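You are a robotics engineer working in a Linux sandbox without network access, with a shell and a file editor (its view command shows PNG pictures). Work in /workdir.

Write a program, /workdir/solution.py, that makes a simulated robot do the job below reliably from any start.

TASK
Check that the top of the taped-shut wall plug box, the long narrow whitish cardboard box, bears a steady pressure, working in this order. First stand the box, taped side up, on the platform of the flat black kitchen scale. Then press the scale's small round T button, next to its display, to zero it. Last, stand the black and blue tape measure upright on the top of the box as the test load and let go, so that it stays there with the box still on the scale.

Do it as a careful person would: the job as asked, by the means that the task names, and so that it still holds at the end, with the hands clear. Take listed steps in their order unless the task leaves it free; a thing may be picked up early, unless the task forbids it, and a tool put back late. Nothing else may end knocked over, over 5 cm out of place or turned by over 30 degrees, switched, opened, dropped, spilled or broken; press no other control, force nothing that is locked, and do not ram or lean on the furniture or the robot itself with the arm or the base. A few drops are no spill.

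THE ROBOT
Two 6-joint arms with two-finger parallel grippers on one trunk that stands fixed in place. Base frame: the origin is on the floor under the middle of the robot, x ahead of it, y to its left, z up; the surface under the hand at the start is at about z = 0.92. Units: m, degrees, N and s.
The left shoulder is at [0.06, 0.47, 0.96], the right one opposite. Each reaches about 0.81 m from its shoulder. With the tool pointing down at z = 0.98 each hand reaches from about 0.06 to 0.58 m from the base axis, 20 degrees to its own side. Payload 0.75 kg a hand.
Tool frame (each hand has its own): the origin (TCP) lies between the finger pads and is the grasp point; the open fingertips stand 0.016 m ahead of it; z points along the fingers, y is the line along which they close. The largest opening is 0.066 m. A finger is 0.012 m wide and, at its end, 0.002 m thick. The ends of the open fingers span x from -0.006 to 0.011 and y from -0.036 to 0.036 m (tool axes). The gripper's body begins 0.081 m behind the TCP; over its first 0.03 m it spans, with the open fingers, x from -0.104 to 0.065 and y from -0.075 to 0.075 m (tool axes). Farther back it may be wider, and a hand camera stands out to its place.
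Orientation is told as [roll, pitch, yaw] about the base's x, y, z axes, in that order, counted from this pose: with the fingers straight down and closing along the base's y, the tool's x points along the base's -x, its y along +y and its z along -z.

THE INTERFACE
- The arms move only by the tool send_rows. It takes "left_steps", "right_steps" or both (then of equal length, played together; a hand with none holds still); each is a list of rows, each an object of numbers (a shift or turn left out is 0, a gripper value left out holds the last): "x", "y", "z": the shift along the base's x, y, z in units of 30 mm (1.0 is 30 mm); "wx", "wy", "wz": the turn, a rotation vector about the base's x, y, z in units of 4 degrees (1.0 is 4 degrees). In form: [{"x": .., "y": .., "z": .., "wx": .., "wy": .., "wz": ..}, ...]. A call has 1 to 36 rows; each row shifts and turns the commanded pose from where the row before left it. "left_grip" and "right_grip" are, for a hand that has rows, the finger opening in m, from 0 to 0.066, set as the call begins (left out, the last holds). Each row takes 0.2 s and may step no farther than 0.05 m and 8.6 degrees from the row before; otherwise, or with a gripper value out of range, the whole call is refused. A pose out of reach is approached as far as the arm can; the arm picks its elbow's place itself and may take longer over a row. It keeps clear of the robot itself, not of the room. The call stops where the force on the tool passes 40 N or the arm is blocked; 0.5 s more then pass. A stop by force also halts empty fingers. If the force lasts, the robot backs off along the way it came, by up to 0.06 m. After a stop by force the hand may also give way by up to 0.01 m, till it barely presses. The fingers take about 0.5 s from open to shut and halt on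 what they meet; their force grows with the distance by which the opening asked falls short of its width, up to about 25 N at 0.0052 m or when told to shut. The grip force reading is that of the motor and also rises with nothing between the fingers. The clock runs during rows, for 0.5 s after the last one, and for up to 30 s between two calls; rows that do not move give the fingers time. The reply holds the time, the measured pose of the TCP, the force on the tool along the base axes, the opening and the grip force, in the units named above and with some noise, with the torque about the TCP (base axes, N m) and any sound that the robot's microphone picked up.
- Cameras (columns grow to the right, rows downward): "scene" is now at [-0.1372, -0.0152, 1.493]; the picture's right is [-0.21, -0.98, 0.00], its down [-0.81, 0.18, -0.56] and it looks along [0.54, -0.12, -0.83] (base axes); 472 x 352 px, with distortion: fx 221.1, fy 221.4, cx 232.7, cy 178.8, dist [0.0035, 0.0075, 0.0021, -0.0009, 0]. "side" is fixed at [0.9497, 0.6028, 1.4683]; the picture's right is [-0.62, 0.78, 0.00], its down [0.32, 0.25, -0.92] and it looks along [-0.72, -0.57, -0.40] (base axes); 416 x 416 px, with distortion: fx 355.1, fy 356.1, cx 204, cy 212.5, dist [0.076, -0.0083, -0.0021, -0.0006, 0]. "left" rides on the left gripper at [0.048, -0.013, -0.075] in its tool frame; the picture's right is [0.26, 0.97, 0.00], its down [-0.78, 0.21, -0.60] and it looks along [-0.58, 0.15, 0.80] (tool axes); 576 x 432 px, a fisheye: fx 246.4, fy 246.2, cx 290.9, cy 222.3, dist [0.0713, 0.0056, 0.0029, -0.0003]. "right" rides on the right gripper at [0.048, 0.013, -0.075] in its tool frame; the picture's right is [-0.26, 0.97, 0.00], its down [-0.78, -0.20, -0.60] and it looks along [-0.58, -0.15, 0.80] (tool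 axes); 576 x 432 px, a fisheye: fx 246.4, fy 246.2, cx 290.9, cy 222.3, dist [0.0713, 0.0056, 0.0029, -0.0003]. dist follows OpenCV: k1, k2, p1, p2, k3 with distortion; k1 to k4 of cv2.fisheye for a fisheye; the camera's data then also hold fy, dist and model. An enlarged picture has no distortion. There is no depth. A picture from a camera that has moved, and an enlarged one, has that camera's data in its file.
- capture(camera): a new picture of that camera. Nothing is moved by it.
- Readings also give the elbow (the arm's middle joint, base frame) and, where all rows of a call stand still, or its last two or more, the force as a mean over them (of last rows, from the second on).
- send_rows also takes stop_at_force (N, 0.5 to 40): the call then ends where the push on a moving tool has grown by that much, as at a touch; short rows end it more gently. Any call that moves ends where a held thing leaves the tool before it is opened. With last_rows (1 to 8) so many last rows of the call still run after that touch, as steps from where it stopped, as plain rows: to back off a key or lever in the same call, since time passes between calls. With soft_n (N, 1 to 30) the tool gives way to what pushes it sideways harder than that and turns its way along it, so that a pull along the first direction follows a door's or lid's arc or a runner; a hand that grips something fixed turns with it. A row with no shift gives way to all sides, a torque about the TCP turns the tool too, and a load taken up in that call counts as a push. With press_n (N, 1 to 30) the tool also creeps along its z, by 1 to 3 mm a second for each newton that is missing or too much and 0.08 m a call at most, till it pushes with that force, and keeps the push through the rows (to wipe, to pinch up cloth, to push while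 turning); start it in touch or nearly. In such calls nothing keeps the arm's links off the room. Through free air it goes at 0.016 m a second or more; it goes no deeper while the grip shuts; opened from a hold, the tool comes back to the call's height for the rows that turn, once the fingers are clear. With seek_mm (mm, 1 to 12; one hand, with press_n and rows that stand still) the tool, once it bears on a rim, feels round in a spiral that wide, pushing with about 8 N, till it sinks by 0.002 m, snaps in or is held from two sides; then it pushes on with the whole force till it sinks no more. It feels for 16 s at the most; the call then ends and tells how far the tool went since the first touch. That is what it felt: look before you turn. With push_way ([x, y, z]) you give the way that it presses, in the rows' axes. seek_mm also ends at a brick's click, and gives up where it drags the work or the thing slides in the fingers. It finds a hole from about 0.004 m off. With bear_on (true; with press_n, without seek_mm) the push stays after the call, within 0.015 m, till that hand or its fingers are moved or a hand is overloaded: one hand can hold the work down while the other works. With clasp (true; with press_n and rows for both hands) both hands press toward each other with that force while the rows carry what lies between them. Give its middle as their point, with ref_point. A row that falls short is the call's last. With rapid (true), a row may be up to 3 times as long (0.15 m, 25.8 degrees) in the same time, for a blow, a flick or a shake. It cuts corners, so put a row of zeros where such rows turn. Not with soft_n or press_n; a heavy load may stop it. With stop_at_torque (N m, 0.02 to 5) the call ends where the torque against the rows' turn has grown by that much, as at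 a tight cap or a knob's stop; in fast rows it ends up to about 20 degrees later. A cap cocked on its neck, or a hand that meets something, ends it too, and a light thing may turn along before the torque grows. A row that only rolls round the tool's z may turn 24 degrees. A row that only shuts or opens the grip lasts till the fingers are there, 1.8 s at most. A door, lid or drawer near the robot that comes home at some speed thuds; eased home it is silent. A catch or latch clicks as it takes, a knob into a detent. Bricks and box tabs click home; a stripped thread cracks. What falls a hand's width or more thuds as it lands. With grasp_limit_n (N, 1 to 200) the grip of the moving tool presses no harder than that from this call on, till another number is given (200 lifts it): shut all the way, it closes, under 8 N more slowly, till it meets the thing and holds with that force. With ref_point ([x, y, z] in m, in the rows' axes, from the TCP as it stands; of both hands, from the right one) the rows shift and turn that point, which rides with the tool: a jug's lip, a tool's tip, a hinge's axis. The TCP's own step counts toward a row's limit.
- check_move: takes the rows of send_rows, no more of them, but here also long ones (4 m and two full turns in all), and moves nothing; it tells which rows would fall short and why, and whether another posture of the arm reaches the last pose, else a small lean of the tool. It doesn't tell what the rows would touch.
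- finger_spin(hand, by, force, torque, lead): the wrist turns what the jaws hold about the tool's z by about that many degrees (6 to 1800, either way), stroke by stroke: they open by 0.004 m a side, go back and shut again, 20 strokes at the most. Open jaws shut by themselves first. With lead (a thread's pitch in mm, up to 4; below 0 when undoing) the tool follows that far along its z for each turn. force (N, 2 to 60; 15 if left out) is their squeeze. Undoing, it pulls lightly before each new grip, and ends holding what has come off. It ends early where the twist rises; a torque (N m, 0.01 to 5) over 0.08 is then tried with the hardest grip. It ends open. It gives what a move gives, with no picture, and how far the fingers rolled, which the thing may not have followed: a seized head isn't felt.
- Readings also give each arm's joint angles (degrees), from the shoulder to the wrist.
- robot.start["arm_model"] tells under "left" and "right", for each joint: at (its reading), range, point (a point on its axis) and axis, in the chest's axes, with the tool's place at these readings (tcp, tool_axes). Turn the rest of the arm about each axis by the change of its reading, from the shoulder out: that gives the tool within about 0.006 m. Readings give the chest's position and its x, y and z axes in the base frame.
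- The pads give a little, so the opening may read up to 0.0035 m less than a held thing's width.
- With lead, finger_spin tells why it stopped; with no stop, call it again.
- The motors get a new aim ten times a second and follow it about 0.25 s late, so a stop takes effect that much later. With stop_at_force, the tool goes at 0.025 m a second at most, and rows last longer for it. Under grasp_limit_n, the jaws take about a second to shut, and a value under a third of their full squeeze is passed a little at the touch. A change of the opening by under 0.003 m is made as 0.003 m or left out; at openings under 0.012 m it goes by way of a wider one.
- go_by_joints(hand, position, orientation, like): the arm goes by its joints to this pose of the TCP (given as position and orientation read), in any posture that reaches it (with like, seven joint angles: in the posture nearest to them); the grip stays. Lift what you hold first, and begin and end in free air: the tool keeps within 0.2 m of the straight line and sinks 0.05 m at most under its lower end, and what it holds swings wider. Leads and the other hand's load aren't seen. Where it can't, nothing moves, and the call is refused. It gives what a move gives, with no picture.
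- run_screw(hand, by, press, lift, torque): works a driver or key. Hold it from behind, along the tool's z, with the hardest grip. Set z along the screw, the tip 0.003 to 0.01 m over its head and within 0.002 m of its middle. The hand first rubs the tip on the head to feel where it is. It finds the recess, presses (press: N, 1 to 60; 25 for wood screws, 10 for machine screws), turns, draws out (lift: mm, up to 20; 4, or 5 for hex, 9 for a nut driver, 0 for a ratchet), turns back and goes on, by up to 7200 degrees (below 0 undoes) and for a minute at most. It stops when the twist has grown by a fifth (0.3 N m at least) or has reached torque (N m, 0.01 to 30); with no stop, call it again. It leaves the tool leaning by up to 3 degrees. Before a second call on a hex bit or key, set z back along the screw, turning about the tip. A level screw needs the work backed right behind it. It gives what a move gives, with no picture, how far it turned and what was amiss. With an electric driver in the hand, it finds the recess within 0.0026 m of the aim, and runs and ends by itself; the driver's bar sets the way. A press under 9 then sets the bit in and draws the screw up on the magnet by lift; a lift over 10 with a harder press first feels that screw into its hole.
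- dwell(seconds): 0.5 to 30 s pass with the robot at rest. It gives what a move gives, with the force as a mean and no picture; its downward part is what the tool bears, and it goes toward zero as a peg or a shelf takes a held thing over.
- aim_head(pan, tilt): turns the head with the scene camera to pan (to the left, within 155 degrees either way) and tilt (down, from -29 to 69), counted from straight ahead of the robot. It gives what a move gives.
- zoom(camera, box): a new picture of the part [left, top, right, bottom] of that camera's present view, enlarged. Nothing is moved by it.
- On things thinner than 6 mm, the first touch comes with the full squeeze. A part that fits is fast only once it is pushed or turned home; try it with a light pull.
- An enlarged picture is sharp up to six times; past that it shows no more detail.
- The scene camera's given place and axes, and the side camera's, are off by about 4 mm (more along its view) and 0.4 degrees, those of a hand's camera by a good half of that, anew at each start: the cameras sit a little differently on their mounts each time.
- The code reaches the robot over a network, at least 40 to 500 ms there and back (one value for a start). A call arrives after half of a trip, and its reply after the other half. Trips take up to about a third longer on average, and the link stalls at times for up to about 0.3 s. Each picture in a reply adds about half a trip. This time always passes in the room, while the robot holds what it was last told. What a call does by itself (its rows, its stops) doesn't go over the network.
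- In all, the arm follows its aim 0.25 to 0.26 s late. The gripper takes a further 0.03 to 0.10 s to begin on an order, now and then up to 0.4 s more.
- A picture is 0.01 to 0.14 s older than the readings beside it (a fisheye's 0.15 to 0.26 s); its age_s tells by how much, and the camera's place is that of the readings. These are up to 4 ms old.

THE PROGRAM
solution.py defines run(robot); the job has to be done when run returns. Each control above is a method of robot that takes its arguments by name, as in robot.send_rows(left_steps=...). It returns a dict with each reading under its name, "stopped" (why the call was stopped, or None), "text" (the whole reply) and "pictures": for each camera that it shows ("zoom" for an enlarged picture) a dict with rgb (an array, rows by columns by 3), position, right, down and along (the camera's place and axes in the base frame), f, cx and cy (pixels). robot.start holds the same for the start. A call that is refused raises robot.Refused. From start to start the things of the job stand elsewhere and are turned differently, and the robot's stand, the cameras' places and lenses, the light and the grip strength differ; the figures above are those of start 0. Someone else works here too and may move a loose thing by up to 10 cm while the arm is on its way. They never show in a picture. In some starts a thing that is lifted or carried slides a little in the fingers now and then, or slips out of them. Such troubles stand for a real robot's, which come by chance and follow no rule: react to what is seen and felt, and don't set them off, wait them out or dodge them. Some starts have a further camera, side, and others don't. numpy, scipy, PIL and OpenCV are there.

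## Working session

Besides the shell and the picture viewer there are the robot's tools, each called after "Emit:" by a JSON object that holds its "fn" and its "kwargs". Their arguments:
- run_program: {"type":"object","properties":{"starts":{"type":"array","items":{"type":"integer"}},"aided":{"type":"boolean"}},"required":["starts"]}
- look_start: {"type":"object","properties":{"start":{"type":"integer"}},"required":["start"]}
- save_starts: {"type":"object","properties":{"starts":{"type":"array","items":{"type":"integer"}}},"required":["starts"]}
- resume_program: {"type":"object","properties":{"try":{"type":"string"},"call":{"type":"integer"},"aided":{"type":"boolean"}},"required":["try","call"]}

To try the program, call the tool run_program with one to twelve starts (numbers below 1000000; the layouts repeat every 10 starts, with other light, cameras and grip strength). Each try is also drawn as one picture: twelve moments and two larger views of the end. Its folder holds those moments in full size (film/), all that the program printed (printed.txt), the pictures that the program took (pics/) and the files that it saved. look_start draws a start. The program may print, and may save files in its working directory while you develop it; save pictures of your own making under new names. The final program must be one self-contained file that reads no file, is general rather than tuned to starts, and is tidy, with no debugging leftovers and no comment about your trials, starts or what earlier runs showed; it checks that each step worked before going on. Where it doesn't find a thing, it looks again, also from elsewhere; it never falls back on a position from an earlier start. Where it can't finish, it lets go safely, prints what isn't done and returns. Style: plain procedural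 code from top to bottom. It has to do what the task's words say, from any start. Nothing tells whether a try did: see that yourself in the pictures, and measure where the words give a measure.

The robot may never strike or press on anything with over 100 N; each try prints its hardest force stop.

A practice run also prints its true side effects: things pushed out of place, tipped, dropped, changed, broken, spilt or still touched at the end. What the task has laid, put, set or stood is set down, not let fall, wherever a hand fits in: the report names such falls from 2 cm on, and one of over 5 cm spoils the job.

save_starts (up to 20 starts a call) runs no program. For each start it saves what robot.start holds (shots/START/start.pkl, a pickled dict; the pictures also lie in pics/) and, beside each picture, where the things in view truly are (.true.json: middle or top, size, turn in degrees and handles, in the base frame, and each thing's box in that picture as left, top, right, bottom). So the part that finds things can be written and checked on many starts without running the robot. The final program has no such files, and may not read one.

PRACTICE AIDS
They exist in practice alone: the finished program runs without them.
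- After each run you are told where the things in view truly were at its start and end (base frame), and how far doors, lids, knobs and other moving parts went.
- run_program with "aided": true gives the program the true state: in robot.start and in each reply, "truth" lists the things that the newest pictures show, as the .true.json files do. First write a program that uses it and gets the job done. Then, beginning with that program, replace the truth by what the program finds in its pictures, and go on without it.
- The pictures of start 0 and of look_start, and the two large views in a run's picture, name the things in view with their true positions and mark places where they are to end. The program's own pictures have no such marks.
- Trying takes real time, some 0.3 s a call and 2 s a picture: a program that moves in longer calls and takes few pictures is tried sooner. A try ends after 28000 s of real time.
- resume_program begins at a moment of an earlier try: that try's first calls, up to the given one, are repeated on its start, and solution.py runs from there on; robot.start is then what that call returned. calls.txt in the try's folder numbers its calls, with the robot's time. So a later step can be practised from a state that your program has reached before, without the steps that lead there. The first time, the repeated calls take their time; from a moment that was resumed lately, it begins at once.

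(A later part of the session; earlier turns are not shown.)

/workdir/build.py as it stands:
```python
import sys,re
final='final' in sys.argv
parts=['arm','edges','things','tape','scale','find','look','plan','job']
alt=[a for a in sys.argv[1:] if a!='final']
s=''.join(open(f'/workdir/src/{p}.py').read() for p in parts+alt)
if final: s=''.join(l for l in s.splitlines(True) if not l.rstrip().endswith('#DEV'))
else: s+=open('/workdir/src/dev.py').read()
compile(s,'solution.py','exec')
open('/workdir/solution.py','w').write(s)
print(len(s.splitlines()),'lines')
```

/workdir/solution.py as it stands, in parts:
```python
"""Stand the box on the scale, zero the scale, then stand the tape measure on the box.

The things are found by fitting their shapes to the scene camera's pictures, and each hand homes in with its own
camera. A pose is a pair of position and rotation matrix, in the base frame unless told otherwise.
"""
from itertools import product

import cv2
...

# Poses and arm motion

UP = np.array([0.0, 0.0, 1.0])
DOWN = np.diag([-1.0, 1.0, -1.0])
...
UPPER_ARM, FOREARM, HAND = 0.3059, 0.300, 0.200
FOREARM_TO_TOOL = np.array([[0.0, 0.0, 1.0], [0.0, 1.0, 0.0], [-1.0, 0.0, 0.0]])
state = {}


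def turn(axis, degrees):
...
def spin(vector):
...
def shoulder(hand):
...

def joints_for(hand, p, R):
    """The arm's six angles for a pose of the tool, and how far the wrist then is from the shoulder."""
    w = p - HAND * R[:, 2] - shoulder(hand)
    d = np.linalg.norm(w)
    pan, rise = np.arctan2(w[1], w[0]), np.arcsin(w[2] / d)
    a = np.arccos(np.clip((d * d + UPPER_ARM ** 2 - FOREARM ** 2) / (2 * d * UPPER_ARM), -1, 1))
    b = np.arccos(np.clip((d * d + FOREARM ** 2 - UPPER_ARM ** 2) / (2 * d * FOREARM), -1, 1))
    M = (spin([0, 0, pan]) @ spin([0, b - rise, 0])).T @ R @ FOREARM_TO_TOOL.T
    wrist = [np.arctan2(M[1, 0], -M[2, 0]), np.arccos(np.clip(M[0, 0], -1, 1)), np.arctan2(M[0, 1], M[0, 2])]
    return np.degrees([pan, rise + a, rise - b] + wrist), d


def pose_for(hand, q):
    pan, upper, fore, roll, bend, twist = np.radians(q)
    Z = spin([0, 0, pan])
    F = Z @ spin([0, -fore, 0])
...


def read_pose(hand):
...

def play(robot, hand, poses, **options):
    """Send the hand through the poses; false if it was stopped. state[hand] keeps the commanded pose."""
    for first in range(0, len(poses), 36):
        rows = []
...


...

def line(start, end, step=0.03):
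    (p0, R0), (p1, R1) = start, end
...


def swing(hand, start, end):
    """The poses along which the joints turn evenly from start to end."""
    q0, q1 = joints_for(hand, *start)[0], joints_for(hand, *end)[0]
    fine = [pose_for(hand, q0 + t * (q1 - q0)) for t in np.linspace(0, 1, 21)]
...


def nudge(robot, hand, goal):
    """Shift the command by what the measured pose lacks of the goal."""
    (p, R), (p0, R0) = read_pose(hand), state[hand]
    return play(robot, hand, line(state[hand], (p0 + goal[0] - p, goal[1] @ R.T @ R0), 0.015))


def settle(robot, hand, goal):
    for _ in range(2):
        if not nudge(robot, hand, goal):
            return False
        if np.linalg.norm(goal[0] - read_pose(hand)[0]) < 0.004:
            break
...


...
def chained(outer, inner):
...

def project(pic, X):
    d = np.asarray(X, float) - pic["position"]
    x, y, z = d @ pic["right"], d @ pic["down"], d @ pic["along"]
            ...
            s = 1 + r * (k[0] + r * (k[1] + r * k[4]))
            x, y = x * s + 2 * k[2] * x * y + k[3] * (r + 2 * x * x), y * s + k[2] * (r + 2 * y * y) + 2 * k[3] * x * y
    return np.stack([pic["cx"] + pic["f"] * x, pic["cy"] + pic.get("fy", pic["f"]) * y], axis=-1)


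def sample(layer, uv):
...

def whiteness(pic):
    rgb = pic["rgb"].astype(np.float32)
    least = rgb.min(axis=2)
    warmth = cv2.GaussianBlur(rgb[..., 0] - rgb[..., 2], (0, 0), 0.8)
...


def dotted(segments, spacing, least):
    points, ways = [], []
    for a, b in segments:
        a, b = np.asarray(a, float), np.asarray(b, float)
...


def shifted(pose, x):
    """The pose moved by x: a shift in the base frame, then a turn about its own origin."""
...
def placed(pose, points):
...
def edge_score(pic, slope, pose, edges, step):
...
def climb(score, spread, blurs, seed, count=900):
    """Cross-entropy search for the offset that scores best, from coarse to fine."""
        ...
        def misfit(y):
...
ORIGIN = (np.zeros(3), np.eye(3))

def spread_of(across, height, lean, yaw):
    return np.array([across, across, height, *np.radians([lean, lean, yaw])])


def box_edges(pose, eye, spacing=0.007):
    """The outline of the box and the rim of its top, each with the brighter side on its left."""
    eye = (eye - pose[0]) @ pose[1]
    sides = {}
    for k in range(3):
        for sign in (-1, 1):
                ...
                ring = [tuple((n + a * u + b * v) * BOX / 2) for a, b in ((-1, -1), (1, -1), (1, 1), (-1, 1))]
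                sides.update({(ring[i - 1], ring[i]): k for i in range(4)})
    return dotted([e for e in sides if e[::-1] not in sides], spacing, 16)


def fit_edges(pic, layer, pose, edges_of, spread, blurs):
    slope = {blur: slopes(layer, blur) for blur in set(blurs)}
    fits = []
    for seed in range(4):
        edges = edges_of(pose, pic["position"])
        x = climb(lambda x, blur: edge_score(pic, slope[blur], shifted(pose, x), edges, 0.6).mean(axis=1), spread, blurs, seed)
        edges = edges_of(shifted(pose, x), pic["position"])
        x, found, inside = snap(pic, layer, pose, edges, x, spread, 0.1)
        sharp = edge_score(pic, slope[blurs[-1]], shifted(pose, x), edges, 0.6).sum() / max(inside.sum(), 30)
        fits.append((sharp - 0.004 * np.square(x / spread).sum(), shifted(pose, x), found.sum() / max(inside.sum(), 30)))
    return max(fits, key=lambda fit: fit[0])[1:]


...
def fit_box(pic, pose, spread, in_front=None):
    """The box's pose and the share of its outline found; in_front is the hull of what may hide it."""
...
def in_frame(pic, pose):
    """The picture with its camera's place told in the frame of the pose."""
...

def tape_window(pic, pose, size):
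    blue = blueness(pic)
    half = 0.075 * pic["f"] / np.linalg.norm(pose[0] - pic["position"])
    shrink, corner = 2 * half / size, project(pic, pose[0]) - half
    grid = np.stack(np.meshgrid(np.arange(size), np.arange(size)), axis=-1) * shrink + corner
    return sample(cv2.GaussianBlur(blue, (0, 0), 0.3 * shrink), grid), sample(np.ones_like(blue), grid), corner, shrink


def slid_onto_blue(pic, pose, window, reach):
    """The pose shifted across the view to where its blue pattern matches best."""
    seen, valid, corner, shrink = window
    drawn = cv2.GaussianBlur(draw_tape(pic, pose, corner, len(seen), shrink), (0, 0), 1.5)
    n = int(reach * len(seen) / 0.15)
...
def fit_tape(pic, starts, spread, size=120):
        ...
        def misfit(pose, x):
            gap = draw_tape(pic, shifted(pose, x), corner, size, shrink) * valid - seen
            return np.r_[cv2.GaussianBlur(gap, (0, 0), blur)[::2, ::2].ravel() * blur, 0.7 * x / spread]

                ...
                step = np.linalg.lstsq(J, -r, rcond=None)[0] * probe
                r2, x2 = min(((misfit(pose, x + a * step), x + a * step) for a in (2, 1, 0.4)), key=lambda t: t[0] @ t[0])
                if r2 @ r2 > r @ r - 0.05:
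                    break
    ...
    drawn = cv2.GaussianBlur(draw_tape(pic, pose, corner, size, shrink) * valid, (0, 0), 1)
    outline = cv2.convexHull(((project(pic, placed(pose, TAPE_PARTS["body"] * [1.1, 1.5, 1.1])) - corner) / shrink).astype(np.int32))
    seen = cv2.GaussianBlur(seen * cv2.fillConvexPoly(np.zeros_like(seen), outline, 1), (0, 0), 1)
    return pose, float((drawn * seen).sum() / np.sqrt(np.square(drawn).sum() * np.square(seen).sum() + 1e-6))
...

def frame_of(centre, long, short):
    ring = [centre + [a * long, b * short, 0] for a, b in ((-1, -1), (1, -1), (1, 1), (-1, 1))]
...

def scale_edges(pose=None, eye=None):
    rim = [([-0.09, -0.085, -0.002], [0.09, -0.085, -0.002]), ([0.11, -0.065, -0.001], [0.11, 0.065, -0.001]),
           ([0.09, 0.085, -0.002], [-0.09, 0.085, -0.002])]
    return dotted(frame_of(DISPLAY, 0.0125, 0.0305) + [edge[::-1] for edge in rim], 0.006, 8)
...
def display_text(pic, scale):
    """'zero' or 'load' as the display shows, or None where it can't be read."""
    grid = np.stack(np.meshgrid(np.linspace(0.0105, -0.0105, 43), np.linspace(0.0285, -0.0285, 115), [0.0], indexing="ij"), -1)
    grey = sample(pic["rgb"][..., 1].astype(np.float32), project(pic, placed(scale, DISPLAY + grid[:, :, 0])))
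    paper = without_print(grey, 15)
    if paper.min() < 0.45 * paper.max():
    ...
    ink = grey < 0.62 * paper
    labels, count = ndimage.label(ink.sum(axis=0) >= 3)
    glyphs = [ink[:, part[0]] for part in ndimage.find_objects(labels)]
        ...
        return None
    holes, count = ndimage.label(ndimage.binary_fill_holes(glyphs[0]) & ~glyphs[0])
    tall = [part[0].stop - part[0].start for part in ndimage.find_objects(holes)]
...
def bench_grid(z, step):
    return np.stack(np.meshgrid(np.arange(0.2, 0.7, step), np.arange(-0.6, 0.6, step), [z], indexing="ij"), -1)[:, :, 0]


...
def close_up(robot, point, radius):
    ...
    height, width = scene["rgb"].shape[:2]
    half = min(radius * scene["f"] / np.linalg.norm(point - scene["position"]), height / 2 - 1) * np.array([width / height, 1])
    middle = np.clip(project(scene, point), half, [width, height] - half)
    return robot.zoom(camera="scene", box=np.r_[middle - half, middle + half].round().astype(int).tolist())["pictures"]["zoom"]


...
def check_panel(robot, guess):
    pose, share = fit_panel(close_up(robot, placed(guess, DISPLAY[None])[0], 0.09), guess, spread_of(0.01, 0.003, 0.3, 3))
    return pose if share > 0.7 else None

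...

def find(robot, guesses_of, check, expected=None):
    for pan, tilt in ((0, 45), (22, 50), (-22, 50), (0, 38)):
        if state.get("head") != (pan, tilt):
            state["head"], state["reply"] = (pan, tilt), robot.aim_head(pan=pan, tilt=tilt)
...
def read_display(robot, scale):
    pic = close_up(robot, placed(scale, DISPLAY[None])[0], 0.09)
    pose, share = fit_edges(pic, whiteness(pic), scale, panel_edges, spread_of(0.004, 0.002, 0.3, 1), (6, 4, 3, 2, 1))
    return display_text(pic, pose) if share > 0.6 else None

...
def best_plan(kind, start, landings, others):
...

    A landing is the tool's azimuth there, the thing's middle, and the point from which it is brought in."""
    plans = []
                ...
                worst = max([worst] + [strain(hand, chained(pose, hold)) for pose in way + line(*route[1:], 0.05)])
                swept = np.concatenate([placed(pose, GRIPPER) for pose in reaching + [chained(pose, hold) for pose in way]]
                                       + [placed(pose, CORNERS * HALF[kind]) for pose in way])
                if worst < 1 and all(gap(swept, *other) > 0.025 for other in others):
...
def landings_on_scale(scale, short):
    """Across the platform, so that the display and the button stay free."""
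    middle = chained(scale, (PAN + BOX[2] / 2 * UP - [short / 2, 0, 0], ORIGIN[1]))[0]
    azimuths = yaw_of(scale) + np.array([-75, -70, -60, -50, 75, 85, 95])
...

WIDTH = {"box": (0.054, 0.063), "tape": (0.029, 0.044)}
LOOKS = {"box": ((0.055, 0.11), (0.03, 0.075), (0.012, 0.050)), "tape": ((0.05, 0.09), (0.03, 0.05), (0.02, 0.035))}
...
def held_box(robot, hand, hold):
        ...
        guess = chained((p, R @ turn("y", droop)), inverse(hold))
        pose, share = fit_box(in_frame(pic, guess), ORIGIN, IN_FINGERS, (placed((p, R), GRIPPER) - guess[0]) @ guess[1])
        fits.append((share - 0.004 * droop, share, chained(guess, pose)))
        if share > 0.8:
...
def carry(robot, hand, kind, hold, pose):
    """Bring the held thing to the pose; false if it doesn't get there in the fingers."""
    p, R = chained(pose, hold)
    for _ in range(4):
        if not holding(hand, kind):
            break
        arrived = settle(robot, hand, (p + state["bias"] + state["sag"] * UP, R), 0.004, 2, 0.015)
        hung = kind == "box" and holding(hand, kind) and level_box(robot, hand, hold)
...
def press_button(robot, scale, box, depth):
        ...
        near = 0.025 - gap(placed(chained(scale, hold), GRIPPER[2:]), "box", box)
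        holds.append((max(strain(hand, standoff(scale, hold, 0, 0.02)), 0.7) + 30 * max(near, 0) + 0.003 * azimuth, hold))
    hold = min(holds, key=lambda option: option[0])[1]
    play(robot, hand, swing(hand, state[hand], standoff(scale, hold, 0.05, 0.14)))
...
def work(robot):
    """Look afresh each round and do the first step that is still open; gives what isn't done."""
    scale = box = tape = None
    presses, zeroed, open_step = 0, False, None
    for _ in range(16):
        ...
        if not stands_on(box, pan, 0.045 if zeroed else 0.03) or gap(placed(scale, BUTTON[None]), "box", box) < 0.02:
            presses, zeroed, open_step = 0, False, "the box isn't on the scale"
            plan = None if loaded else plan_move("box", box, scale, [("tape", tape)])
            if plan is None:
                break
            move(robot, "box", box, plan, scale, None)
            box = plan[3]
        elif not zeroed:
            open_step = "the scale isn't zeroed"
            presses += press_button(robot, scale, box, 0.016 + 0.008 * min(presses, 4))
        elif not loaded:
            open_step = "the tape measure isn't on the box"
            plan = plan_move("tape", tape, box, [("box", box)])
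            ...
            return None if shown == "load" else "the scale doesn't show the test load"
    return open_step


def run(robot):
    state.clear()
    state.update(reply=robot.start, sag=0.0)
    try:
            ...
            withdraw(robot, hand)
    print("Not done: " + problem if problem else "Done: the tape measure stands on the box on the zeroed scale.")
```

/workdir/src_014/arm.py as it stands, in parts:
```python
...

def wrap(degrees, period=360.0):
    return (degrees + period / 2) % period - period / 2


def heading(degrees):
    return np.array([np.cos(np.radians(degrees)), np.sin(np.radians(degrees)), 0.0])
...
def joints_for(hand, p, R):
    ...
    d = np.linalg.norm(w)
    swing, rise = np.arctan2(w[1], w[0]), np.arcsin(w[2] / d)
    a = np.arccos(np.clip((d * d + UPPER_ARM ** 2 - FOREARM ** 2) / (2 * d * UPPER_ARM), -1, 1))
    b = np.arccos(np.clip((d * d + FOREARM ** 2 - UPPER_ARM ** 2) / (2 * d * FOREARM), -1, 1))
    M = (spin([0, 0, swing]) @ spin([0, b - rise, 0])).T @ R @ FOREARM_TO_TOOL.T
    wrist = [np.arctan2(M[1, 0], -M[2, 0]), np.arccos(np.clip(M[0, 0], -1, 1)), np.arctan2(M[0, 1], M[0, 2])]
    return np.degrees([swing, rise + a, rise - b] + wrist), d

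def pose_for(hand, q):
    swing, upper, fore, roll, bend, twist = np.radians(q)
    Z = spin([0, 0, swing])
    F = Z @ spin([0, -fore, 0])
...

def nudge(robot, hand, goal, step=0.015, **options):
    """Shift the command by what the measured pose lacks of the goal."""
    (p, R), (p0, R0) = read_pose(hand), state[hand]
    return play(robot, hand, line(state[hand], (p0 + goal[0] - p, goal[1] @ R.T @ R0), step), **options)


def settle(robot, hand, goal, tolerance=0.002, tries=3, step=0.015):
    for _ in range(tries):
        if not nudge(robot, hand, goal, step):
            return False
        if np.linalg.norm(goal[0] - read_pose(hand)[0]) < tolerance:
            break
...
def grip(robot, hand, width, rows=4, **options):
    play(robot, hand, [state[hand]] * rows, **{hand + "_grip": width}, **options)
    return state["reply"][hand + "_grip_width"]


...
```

```bash
cd /workdir && cp src_014/*.py src/ && for f in arm edges things tape scale find look plan job; do echo "$f: $(grep -m1 -E '^(def|[A-Z])' src/$f.py)"; done; cat > tidy.py <<'EOF'
PARTS=['arm','edges','things','tape','scale','find','look','plan','job']
S={p:open(f'src/{p}.py').read() for p in PARTS}
def sub(*pairs):
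    for a,b in pairs:
        hit=[p for p in PARTS if a in S[p]]
        assert len(hit)==1 and S[hit[0]].count(a)==1,(a,hit)
        S[hit[0]]=S[hit[0]].replace(a,b)
sub(('from itertools import product\n','''"""Stand the box on the scale, zero the scale, then stand the tape measure on the box.

The things are found by fitting their shapes to the scene camera's pictures, and each hand homes in with its own
camera. A pose is a pair of position and rotation matrix, in the base frame unless told otherwise.
"""
from itertools import product
'''),
('UP = np.array','# Poses and arm motion\n\nUP = np.array'),
('\n\nFOREARM_TO_TOOL = np.array([[0.0, 0.0, 1.0], [0.0, 1.0, 0.0], [-1.0, 0.0, 0.0]])\n',''),
('state = {}\n','FOREARM_TO_TOOL = np.array([[0.0, 0.0, 1.0], [0.0, 1.0, 0.0], [-1.0, 0.0, 0.0]])\nstate = {}\n'),
('def wrap(degrees, period=360.0):\n    return (degrees + period / 2) % period - period / 2\n\n\n',''),
('def joints_for(hand, p, R):\n','def joints_for(hand, p, R):\n    """The arm\'s six angles for a pose of the tool, and how far the wrist then is from the shoulder."""\n'),
('def play(robot, hand, poses, **options):\n','def play(robot, hand, poses, **options):\n    """Send the hand through the poses; false if it was stopped. state[hand] keeps the commanded pose."""\n'),
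('def swing(hand, start, end):\n','def swing(hand, start, end):\n    """The poses along which the joints turn evenly from start to end."""\n'),
('    swing, rise = np.arctan2','    pan, rise = np.arctan2'),('(spin([0, 0, swing]) @','(spin([0, 0, pan]) @'),('np.degrees([swing, rise','np.degrees([pan, rise'),
('    swing, upper, fore','    pan, upper, fore'),('Z = spin([0, 0, swing])','Z = spin([0, 0, pan])'),
('def nudge(robot, hand, goal, step=0.015, **options):','def nudge(robot, hand, goal):'),
('goal[1] @ R.T @ R0), step), **options)','goal[1] @ R.T @ R0), 0.015))'),
('''def settle(robot, hand, goal, tolerance=0.002, tries=3, step=0.015):
    for _ in range(tries):
        if not nudge(robot, hand, goal, step):
            return False
        if np.linalg.norm(goal[0] - read_pose(hand)[0]) < tolerance:''','''def settle(robot, hand, goal):
    for _ in range(2):
        if not nudge(robot, hand, goal):
            return False
        if np.linalg.norm(goal[0] - read_pose(hand)[0]) < 0.004:'''),
('''    return state["reply"][hand + "_grip_width"]
''',''),
('def line(start, end, step=0.03):','def line(start, end, step):'))
sub(('            x, y = x * s + 2 * k[2] * x * y + k[3] * (r + 2 * x * x), y * s + k[2] * (r + 2 * y * y) + 2 * k[3] * x * y\n',
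 '            x, y = (x * s + 2 * k[2] * x * y + k[3] * (r + 2 * x * x),\n                    y * s + 2 * k[3] * x * y + k[2] * (r + 2 * y * y))\n'),
('def project(pic, X):\n','# Fitting edges to a picture\n\ndef project(pic, X):\n'),
('def whiteness(pic):\n','def whiteness(pic):\n    """Brightness on a log scale, in which wood and other warm colours count less."""\n'),
('def dotted(segments, spacing, least):\n','def dotted(segments, spacing, least):\n    """Points along the segments, and the direction at each."""\n'))
sub(('"""The outline of the box and the rim of its top, each with the brighter side on its left."""','"""The outline of the box as seen from the eye, each edge with the box on its left."""'),
('def box_edges(pose, eye, spacing=0.007):','def box_edges(pose, eye):'),
('    sides = {}\n','    sides = []\n'),('sides.update({(ring[i - 1], ring[i]): k for i in range(4)})','sides += [(ring[i - 1], ring[i]) for i in range(4)]'),
('not in sides], spacing, 16)','not in sides], 0.007, 16)'),
('def spread_of(across, height, lean, yaw):\n','def spread_of(across, height, lean, yaw):\n    """How far a pose may be off, in metres and degrees."""\n'),
('def fit_edges(pic, layer, pose, edges_of, spread, blurs):\n','def fit_edges(pic, layer, pose, edges_of, spread, blurs):\n    """The pose near the given one whose edges best match the picture, and the share of them found."""\n'),
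('        x = climb(lambda x, blur: edge_score(pic, slope[blur], shifted(pose, x), edges, 0.6).mean(axis=1), spread, blurs, seed)\n',
 '        x = climb(lambda x, blur: edge_score(pic, slope[blur], shifted(pose, x), edges, 0.6).mean(axis=1),\n                  spread, blurs, seed)\n'),
('        sharp = edge_score(pic, slope[blurs[-1]], shifted(pose, x), edges, 0.6).sum() / max(inside.sum(), 30)\n        fits.append((sharp - 0.004 * np.square(x / spread).sum(), shifted(pose, x), found.sum() / max(inside.sum(), 30)))\n',
 '        count = max(inside.sum(), 30)\n        sharp = edge_score(pic, slope[blurs[-1]], shifted(pose, x), edges, 0.6).sum() / count\n        fits.append((sharp - 0.004 * np.square(x / spread).sum(), shifted(pose, x), found.sum() / count))\n'))
sub(('''                r2, x2 = min(((misfit(pose, x + a * step), x + a * step) for a in (2, 1, 0.4)), key=lambda t: t[0] @ t[0])
''','''                options = [(misfit(pose, x + a * step), x + a * step) for a in (2, 1, 0.4)]
                r2, x2 = min(options, key=lambda option: option[0] @ option[0])
'''),
('''    outline = cv2.convexHull(((project(pic, placed(pose, TAPE_PARTS["body"] * [1.1, 1.5, 1.1])) - corner) / shrink).astype(np.int32))
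''','''    body = project(pic, placed(pose, TAPE_PARTS["body"] * [1.1, 1.5, 1.1]))
    outline = cv2.convexHull(((body - corner) / shrink).astype(np.int32))
'''),
('    seen, valid, corner, shrink = window\n','    seen, _, corner, shrink = window\n'),
('            gap = draw_tape(','            error = draw_tape('),('cv2.GaussianBlur(gap, (0, 0), blur)','cv2.GaussianBlur(error, (0, 0), blur)'),
('def tape_window(pic, pose, size):\n','def tape_window(pic, pose, size):\n    """The blue around the pose, which of it lies in the picture, and the window\'s corner and scale."""\n'),
('    return sample(cv2.GaussianBlur(blue, (0, 0), 0.3 * shrink), grid), sample(np.ones_like(blue), grid), corner, shrink\n',
 '    seen = sample(cv2.GaussianBlur(blue, (0, 0), 0.3 * shrink), grid)\n    return seen, sample(np.ones_like(blue), grid), corner, shrink\n'))
sub(('''    grid = np.stack(np.meshgrid(np.linspace(0.0105, -0.0105, 43), np.linspace(0.0285, -0.0285, 115), [0.0], indexing="ij"), -1)
    grey = sample(pic["rgb"][..., 1].astype(np.float32), project(pic, placed(scale, DISPLAY + grid[:, :, 0])))
''','''    grid = flat_grid(np.linspace(0.0105, -0.0105, 43), np.linspace(0.0285, -0.0285, 115), 0.0)
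    grey = sample(pic["rgb"][..., 1].astype(np.float32), project(pic, placed(scale, DISPLAY + grid)))
'''),('labels, count = ','labels, _ = '),('holes, count = ','holes, _ = '),
('def frame_of(centre','def flat_grid(xs, ys, z):\n    return np.stack(np.meshgrid(xs, ys, [z], indexing="ij"), -1)[:, :, 0]\n\n\ndef frame_of(centre'),
('def scale_edges(pose=None, eye=None):\n','def scale_edges(pose=None, eye=None):\n    """The display\'s frame and the rim of the scale\'s top."""\n'))
sub(('    return np.stack(np.meshgrid(np.arange(0.2, 0.7, step), np.arange(-0.6, 0.6, step), [z], indexing="ij"), -1)[:, :, 0]\n','    return flat_grid(np.arange(0.2, 0.7, step), np.arange(-0.6, 0.6, step), z)\n'))
sub(('''    half = min(radius * scene["f"] / np.linalg.norm(point - scene["position"]), height / 2 - 1) * np.array([width / height, 1])
    middle = np.clip(project(scene, point), half, [width, height] - half)
    return robot.zoom(camera="scene", box=np.r_[middle - half, middle + half].round().astype(int).tolist())["pictures"]["zoom"]
''','''    pixels = radius * scene["f"] / np.linalg.norm(point - scene["position"])
    half = min(pixels, height / 2 - 1) * np.array([width / height, 1])
    middle = np.clip(project(scene, point), half, [width, height] - half)
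    window = np.r_[middle - half, middle + half].round().astype(int).tolist()
    return robot.zoom(camera="scene", box=window)["pictures"]["zoom"]
'''),
('''    pose, share = fit_panel(close_up(robot, placed(guess, DISPLAY[None])[0], 0.09), guess, spread_of(0.01, 0.003, 0.3, 3))
''','''    pic = close_up(robot, placed(guess, DISPLAY[None])[0], 0.09)
    pose, share = fit_panel(pic, guess, spread_of(0.01, 0.003, 0.3, 3))
'''),
('def find(robot, guesses_of, check, expected=None):\n','def find(robot, guesses_of, check, expected=None):\n    """Search the bench from several head poses; gives the first pose that a close-up bears out, or None."""\n'),
('''    pose, share = fit_edges(pic, whiteness(pic), scale, panel_edges, spread_of(0.004, 0.002, 0.3, 1), (6, 4, 3, 2, 1))
''','''    spread = spread_of(0.004, 0.002, 0.3, 1)
    pose, share = fit_edges(pic, whiteness(pic), scale, panel_edges, spread, (6, 4, 3, 2, 1))
'''))
sub(('[short / 2, 0, 0]','[0.4 * short, 0, 0]'),
('''                swept = np.concatenate([placed(pose, GRIPPER) for pose in reaching + [chained(pose, hold) for pose in way]]
''','''                tools = reaching + [chained(pose, hold) for pose in way]
                swept = np.concatenate([placed(pose, GRIPPER) for pose in tools]
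'''),
('''    A landing is the tool's azimuth there, the thing's middle, and the point from which it is brought in."""''','''    A hold is the tool's pose in the thing's frame. A landing is the tool's azimuth there, the thing's middle, and
    the point from which it is brought in."""'''))
sub(('settle(robot, hand, (p + state["bias"] + state["sag"] * UP, R), 0.004, 2, 0.015)','settle(robot, hand, (p + state["bias"] + state["sag"] * UP, R))'),
('''        pose, share = fit_box(in_frame(pic, guess), ORIGIN, IN_FINGERS, (placed((p, R), GRIPPER) - guess[0]) @ guess[1])
''','''        gripper = (placed((p, R), GRIPPER) - guess[0]) @ guess[1]
        pose, share = fit_box(in_frame(pic, guess), ORIGIN, IN_FINGERS, gripper)
'''),
('''    """Bring the held thing to the pose; false if it doesn't get there in the fingers."""''','''    """Bring the held thing to the pose; false if it doesn't get there in the fingers.

    The bias is how far the hand's readings lie from the scene camera's view, the sag how low the box's end hangs."""'''),
('''        holds.append((max(strain(hand, standoff(scale, hold, 0, 0.02)), 0.7) + 30 * max(near, 0) + 0.003 * azimuth, hold))
''','''        effort = max(strain(hand, standoff(scale, hold, 0, 0.02)), 0.7)
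        holds.append((effort + 30 * max(near, 0) + 0.003 * azimuth, hold))
'''),
('WIDTH = {','STEPS = ("standing the box on the scale", "zeroing the scale", "standing the tape measure on the box")\nWIDTH = {'),
('gives what isn\'t done."""','gives why it can\'t finish, or None."""'),
('presses, zeroed, open_step = 0, False, None','presses, zeroed = 0, False'),
('''presses, zeroed, open_step = 0, False, "the box isn't on the scale"''','''presses, zeroed, state["done"] = 0, False, 0'''),
('''            if plan is None:
                break
            move(robot, "box"''','''            if plan is None:
                return "no hand can take the box there"
            move(robot, "box"'''),
('''            open_step = "the scale isn't zeroed"''','''            state["done"] = 1'''),
('''            open_step = "the tape measure isn't on the box"''','''            state["done"] = 2'''),
('''            if plan is None:
                break
            move(robot, "tape"''','''            if plan is None:
                return "no hand can take the tape measure there"
            move(robot, "tape"'''),
('    return open_step\n','    return "the step kept failing"\n'),
('state.update(reply=robot.start, sag=0.0)','state.update(reply=robot.start, sag=0.0, done=0)'),
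('''    print("Not done: " + problem if problem else "Done: the tape measure stands on the box on the zeroed scale.")
''','''    if problem:
        print(f"Not done: {', '.join(STEPS[state['done']:])}; {problem}.")
    else:
        print("Done: the tape measure stands on the box on the zeroed scale.")
'''))
for p,t in (('things','The box and the fingers in a picture'),('tape','The tape measure in a picture'),('scale','The scale in a picture'),('find','Where on the bench the things may be'),('look','Looking'),('plan','Planning a move'),('job','The job')):
    S[p]='\n\n# '+t+'\n\n'+S[p].lstrip('\n')
for p in PARTS: open(f'src/{p}.py','w').write(S[p])
EOF
cat > lint.py <<'EOF'
import ast,re,builtins
s=open('/workdir/solution.py').read(); t=ast.parse(s)
names=[n.name for n in t.body if isinstance(n,ast.FunctionDef)]+[x.id for n in t.body if isinstance(n,ast.Assign) for tg in n.targets for x in ast.walk(tg) if isinstance(x,ast.Name)]
print('once',[n for n in names if len(re.findall(r'\b'+n+r'\b',s))<2])
print('long',[(i+1,len(l)) for i,l in enumerate(s.splitlines()) if len(l)>120])
defined=set(names)|set(dir(builtins))|{'np','cv2','ndimage','least_squares','Rotation','product'}
for f in t.body:
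    if isinstance(f,ast.FunctionDef):
        loc={a.arg for n in ast.walk(f) if isinstance(n,ast.arguments) for a in n.args+([n.kwarg] if n.kwarg else [])}|{n.id for n in ast.walk(f) if isinstance(n,ast.Name) and isinstance(n.ctx,ast.Store)}|{n.name for n in ast.walk(f) if isinstance(n,(ast.FunctionDef,ast.ExceptHandler))}
        u={n.id for n in ast.walk(f) if isinstance(n,ast.Name) and isinstance(n.ctx,ast.Load)}
        if u-loc-defined: print('undefined',f.name,u-loc-defined)
        un=loc-u-{'_',f.name}
        if un: print('unused',f.name,un)
        sh=(loc-{f.name})&set(names)
        if sh: print('shadow',f.name,sh)
EOF
python3 tidy.py && python3 build.py final && python3 lint.py; grep -n -i -E "dev|truth|keep\(|pickle|open\(" solution.py; grep -n "line(" solution.py; grep -n -B3 -A2 "^# " solution.py | head -70
```

```text
arm: UP = np.array([0.0, 0.0, 1.0])
edges: def sample(layer, uv):
things: BENCH = 0.92
tape: def blueness(pic):
scale: DISPLAY = np.array([-0.0865, 0.0, 0.0])
find: def upright(x, y, z, yaw):
look: def close_up(robot, point, radius):
plan: HALF = {"box": BOX / 2, "tape": np.array([0.036, 0.020, 0.0335])}
job: WIDTH = {"box": (0.054, 0.063), "tape": (0.029, 0.044)}
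1006 lines
once ['run']
long []
unused panel_edges {'pose', 'eye'}
unused scale_edges {'pose', 'eye'}
97:def line(start, end, step):
116:    return play(robot, hand, line(state[hand], (p0 + goal[0] - p, goal[1] @ R.T @ R0), 0.015))
719:                way = route[:1] + line(*route[:2], 0.05)
720:                worst = max([worst] + [strain(hand, chained(pose, hold)) for pose in way + line(*route[1:], 0.05)])
771:    return play(robot, hand, line(state[hand], (state[hand][0] + by, state[hand][1]), step))
11-from scipy.optimize import least_squares
12-from scipy.spatial.transform import Rotation
13-
14:# Poses and arm motion
15-
16-UP = np.array([0.0, 0.0, 1.0])
--
147-        play(robot, hand, swing(hand, state[hand], rest), **{hand + "_grip": 0.066})
148-
149-
150:# Fitting edges to a picture
151-
152-def project(pic, X):
--
262-    return x, good & (np.abs(offset) <= 1.0), inside
263-
264-
265:# The box and the fingers in a picture
266-
267-BENCH = 0.92
--
358-    return shifted(ORIGIN, x), found.mean()
359-
360-
361:# The tape measure in a picture
362-
363-def blueness(pic):
--
462-    return pose, float((drawn * seen).sum() / np.sqrt(np.square(drawn).sum() * np.square(seen).sum() + 1e-6))
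463-
464-
465:# The scale in a picture
466-
467-DISPLAY = np.array([-0.0865, 0.0, 0.0])
--
519-    return "zero" if span < 68 and max(tall, default=0) >= 16 else "load"
520-
521-
522:# Where on the bench the things may be
523-
524-def upright(x, y, z, yaw):
--
582-    return [upright(x, y, BENCH + 0.0335, 0) for x, y, _ in sorted(spots, key=lambda spot: spot[0])]
583-
584-
585:# Looking
586-
587-def close_up(robot, point, radius):
--
668-    return aligned(pose, guess) if share > (0.5 if kind == "scale" else 0.65) else None
669-
670-
671:# Planning a move
672-
673-HALF = {"box": BOX / 2, "tape": np.array([0.036, 0.020, 0.0335])}
--
752-    return plan
753-
754-
755:# The job
756-
757-STEPS = ("standing the box on the scale", "zeroing the scale", "standing the tape measure on the box")
```

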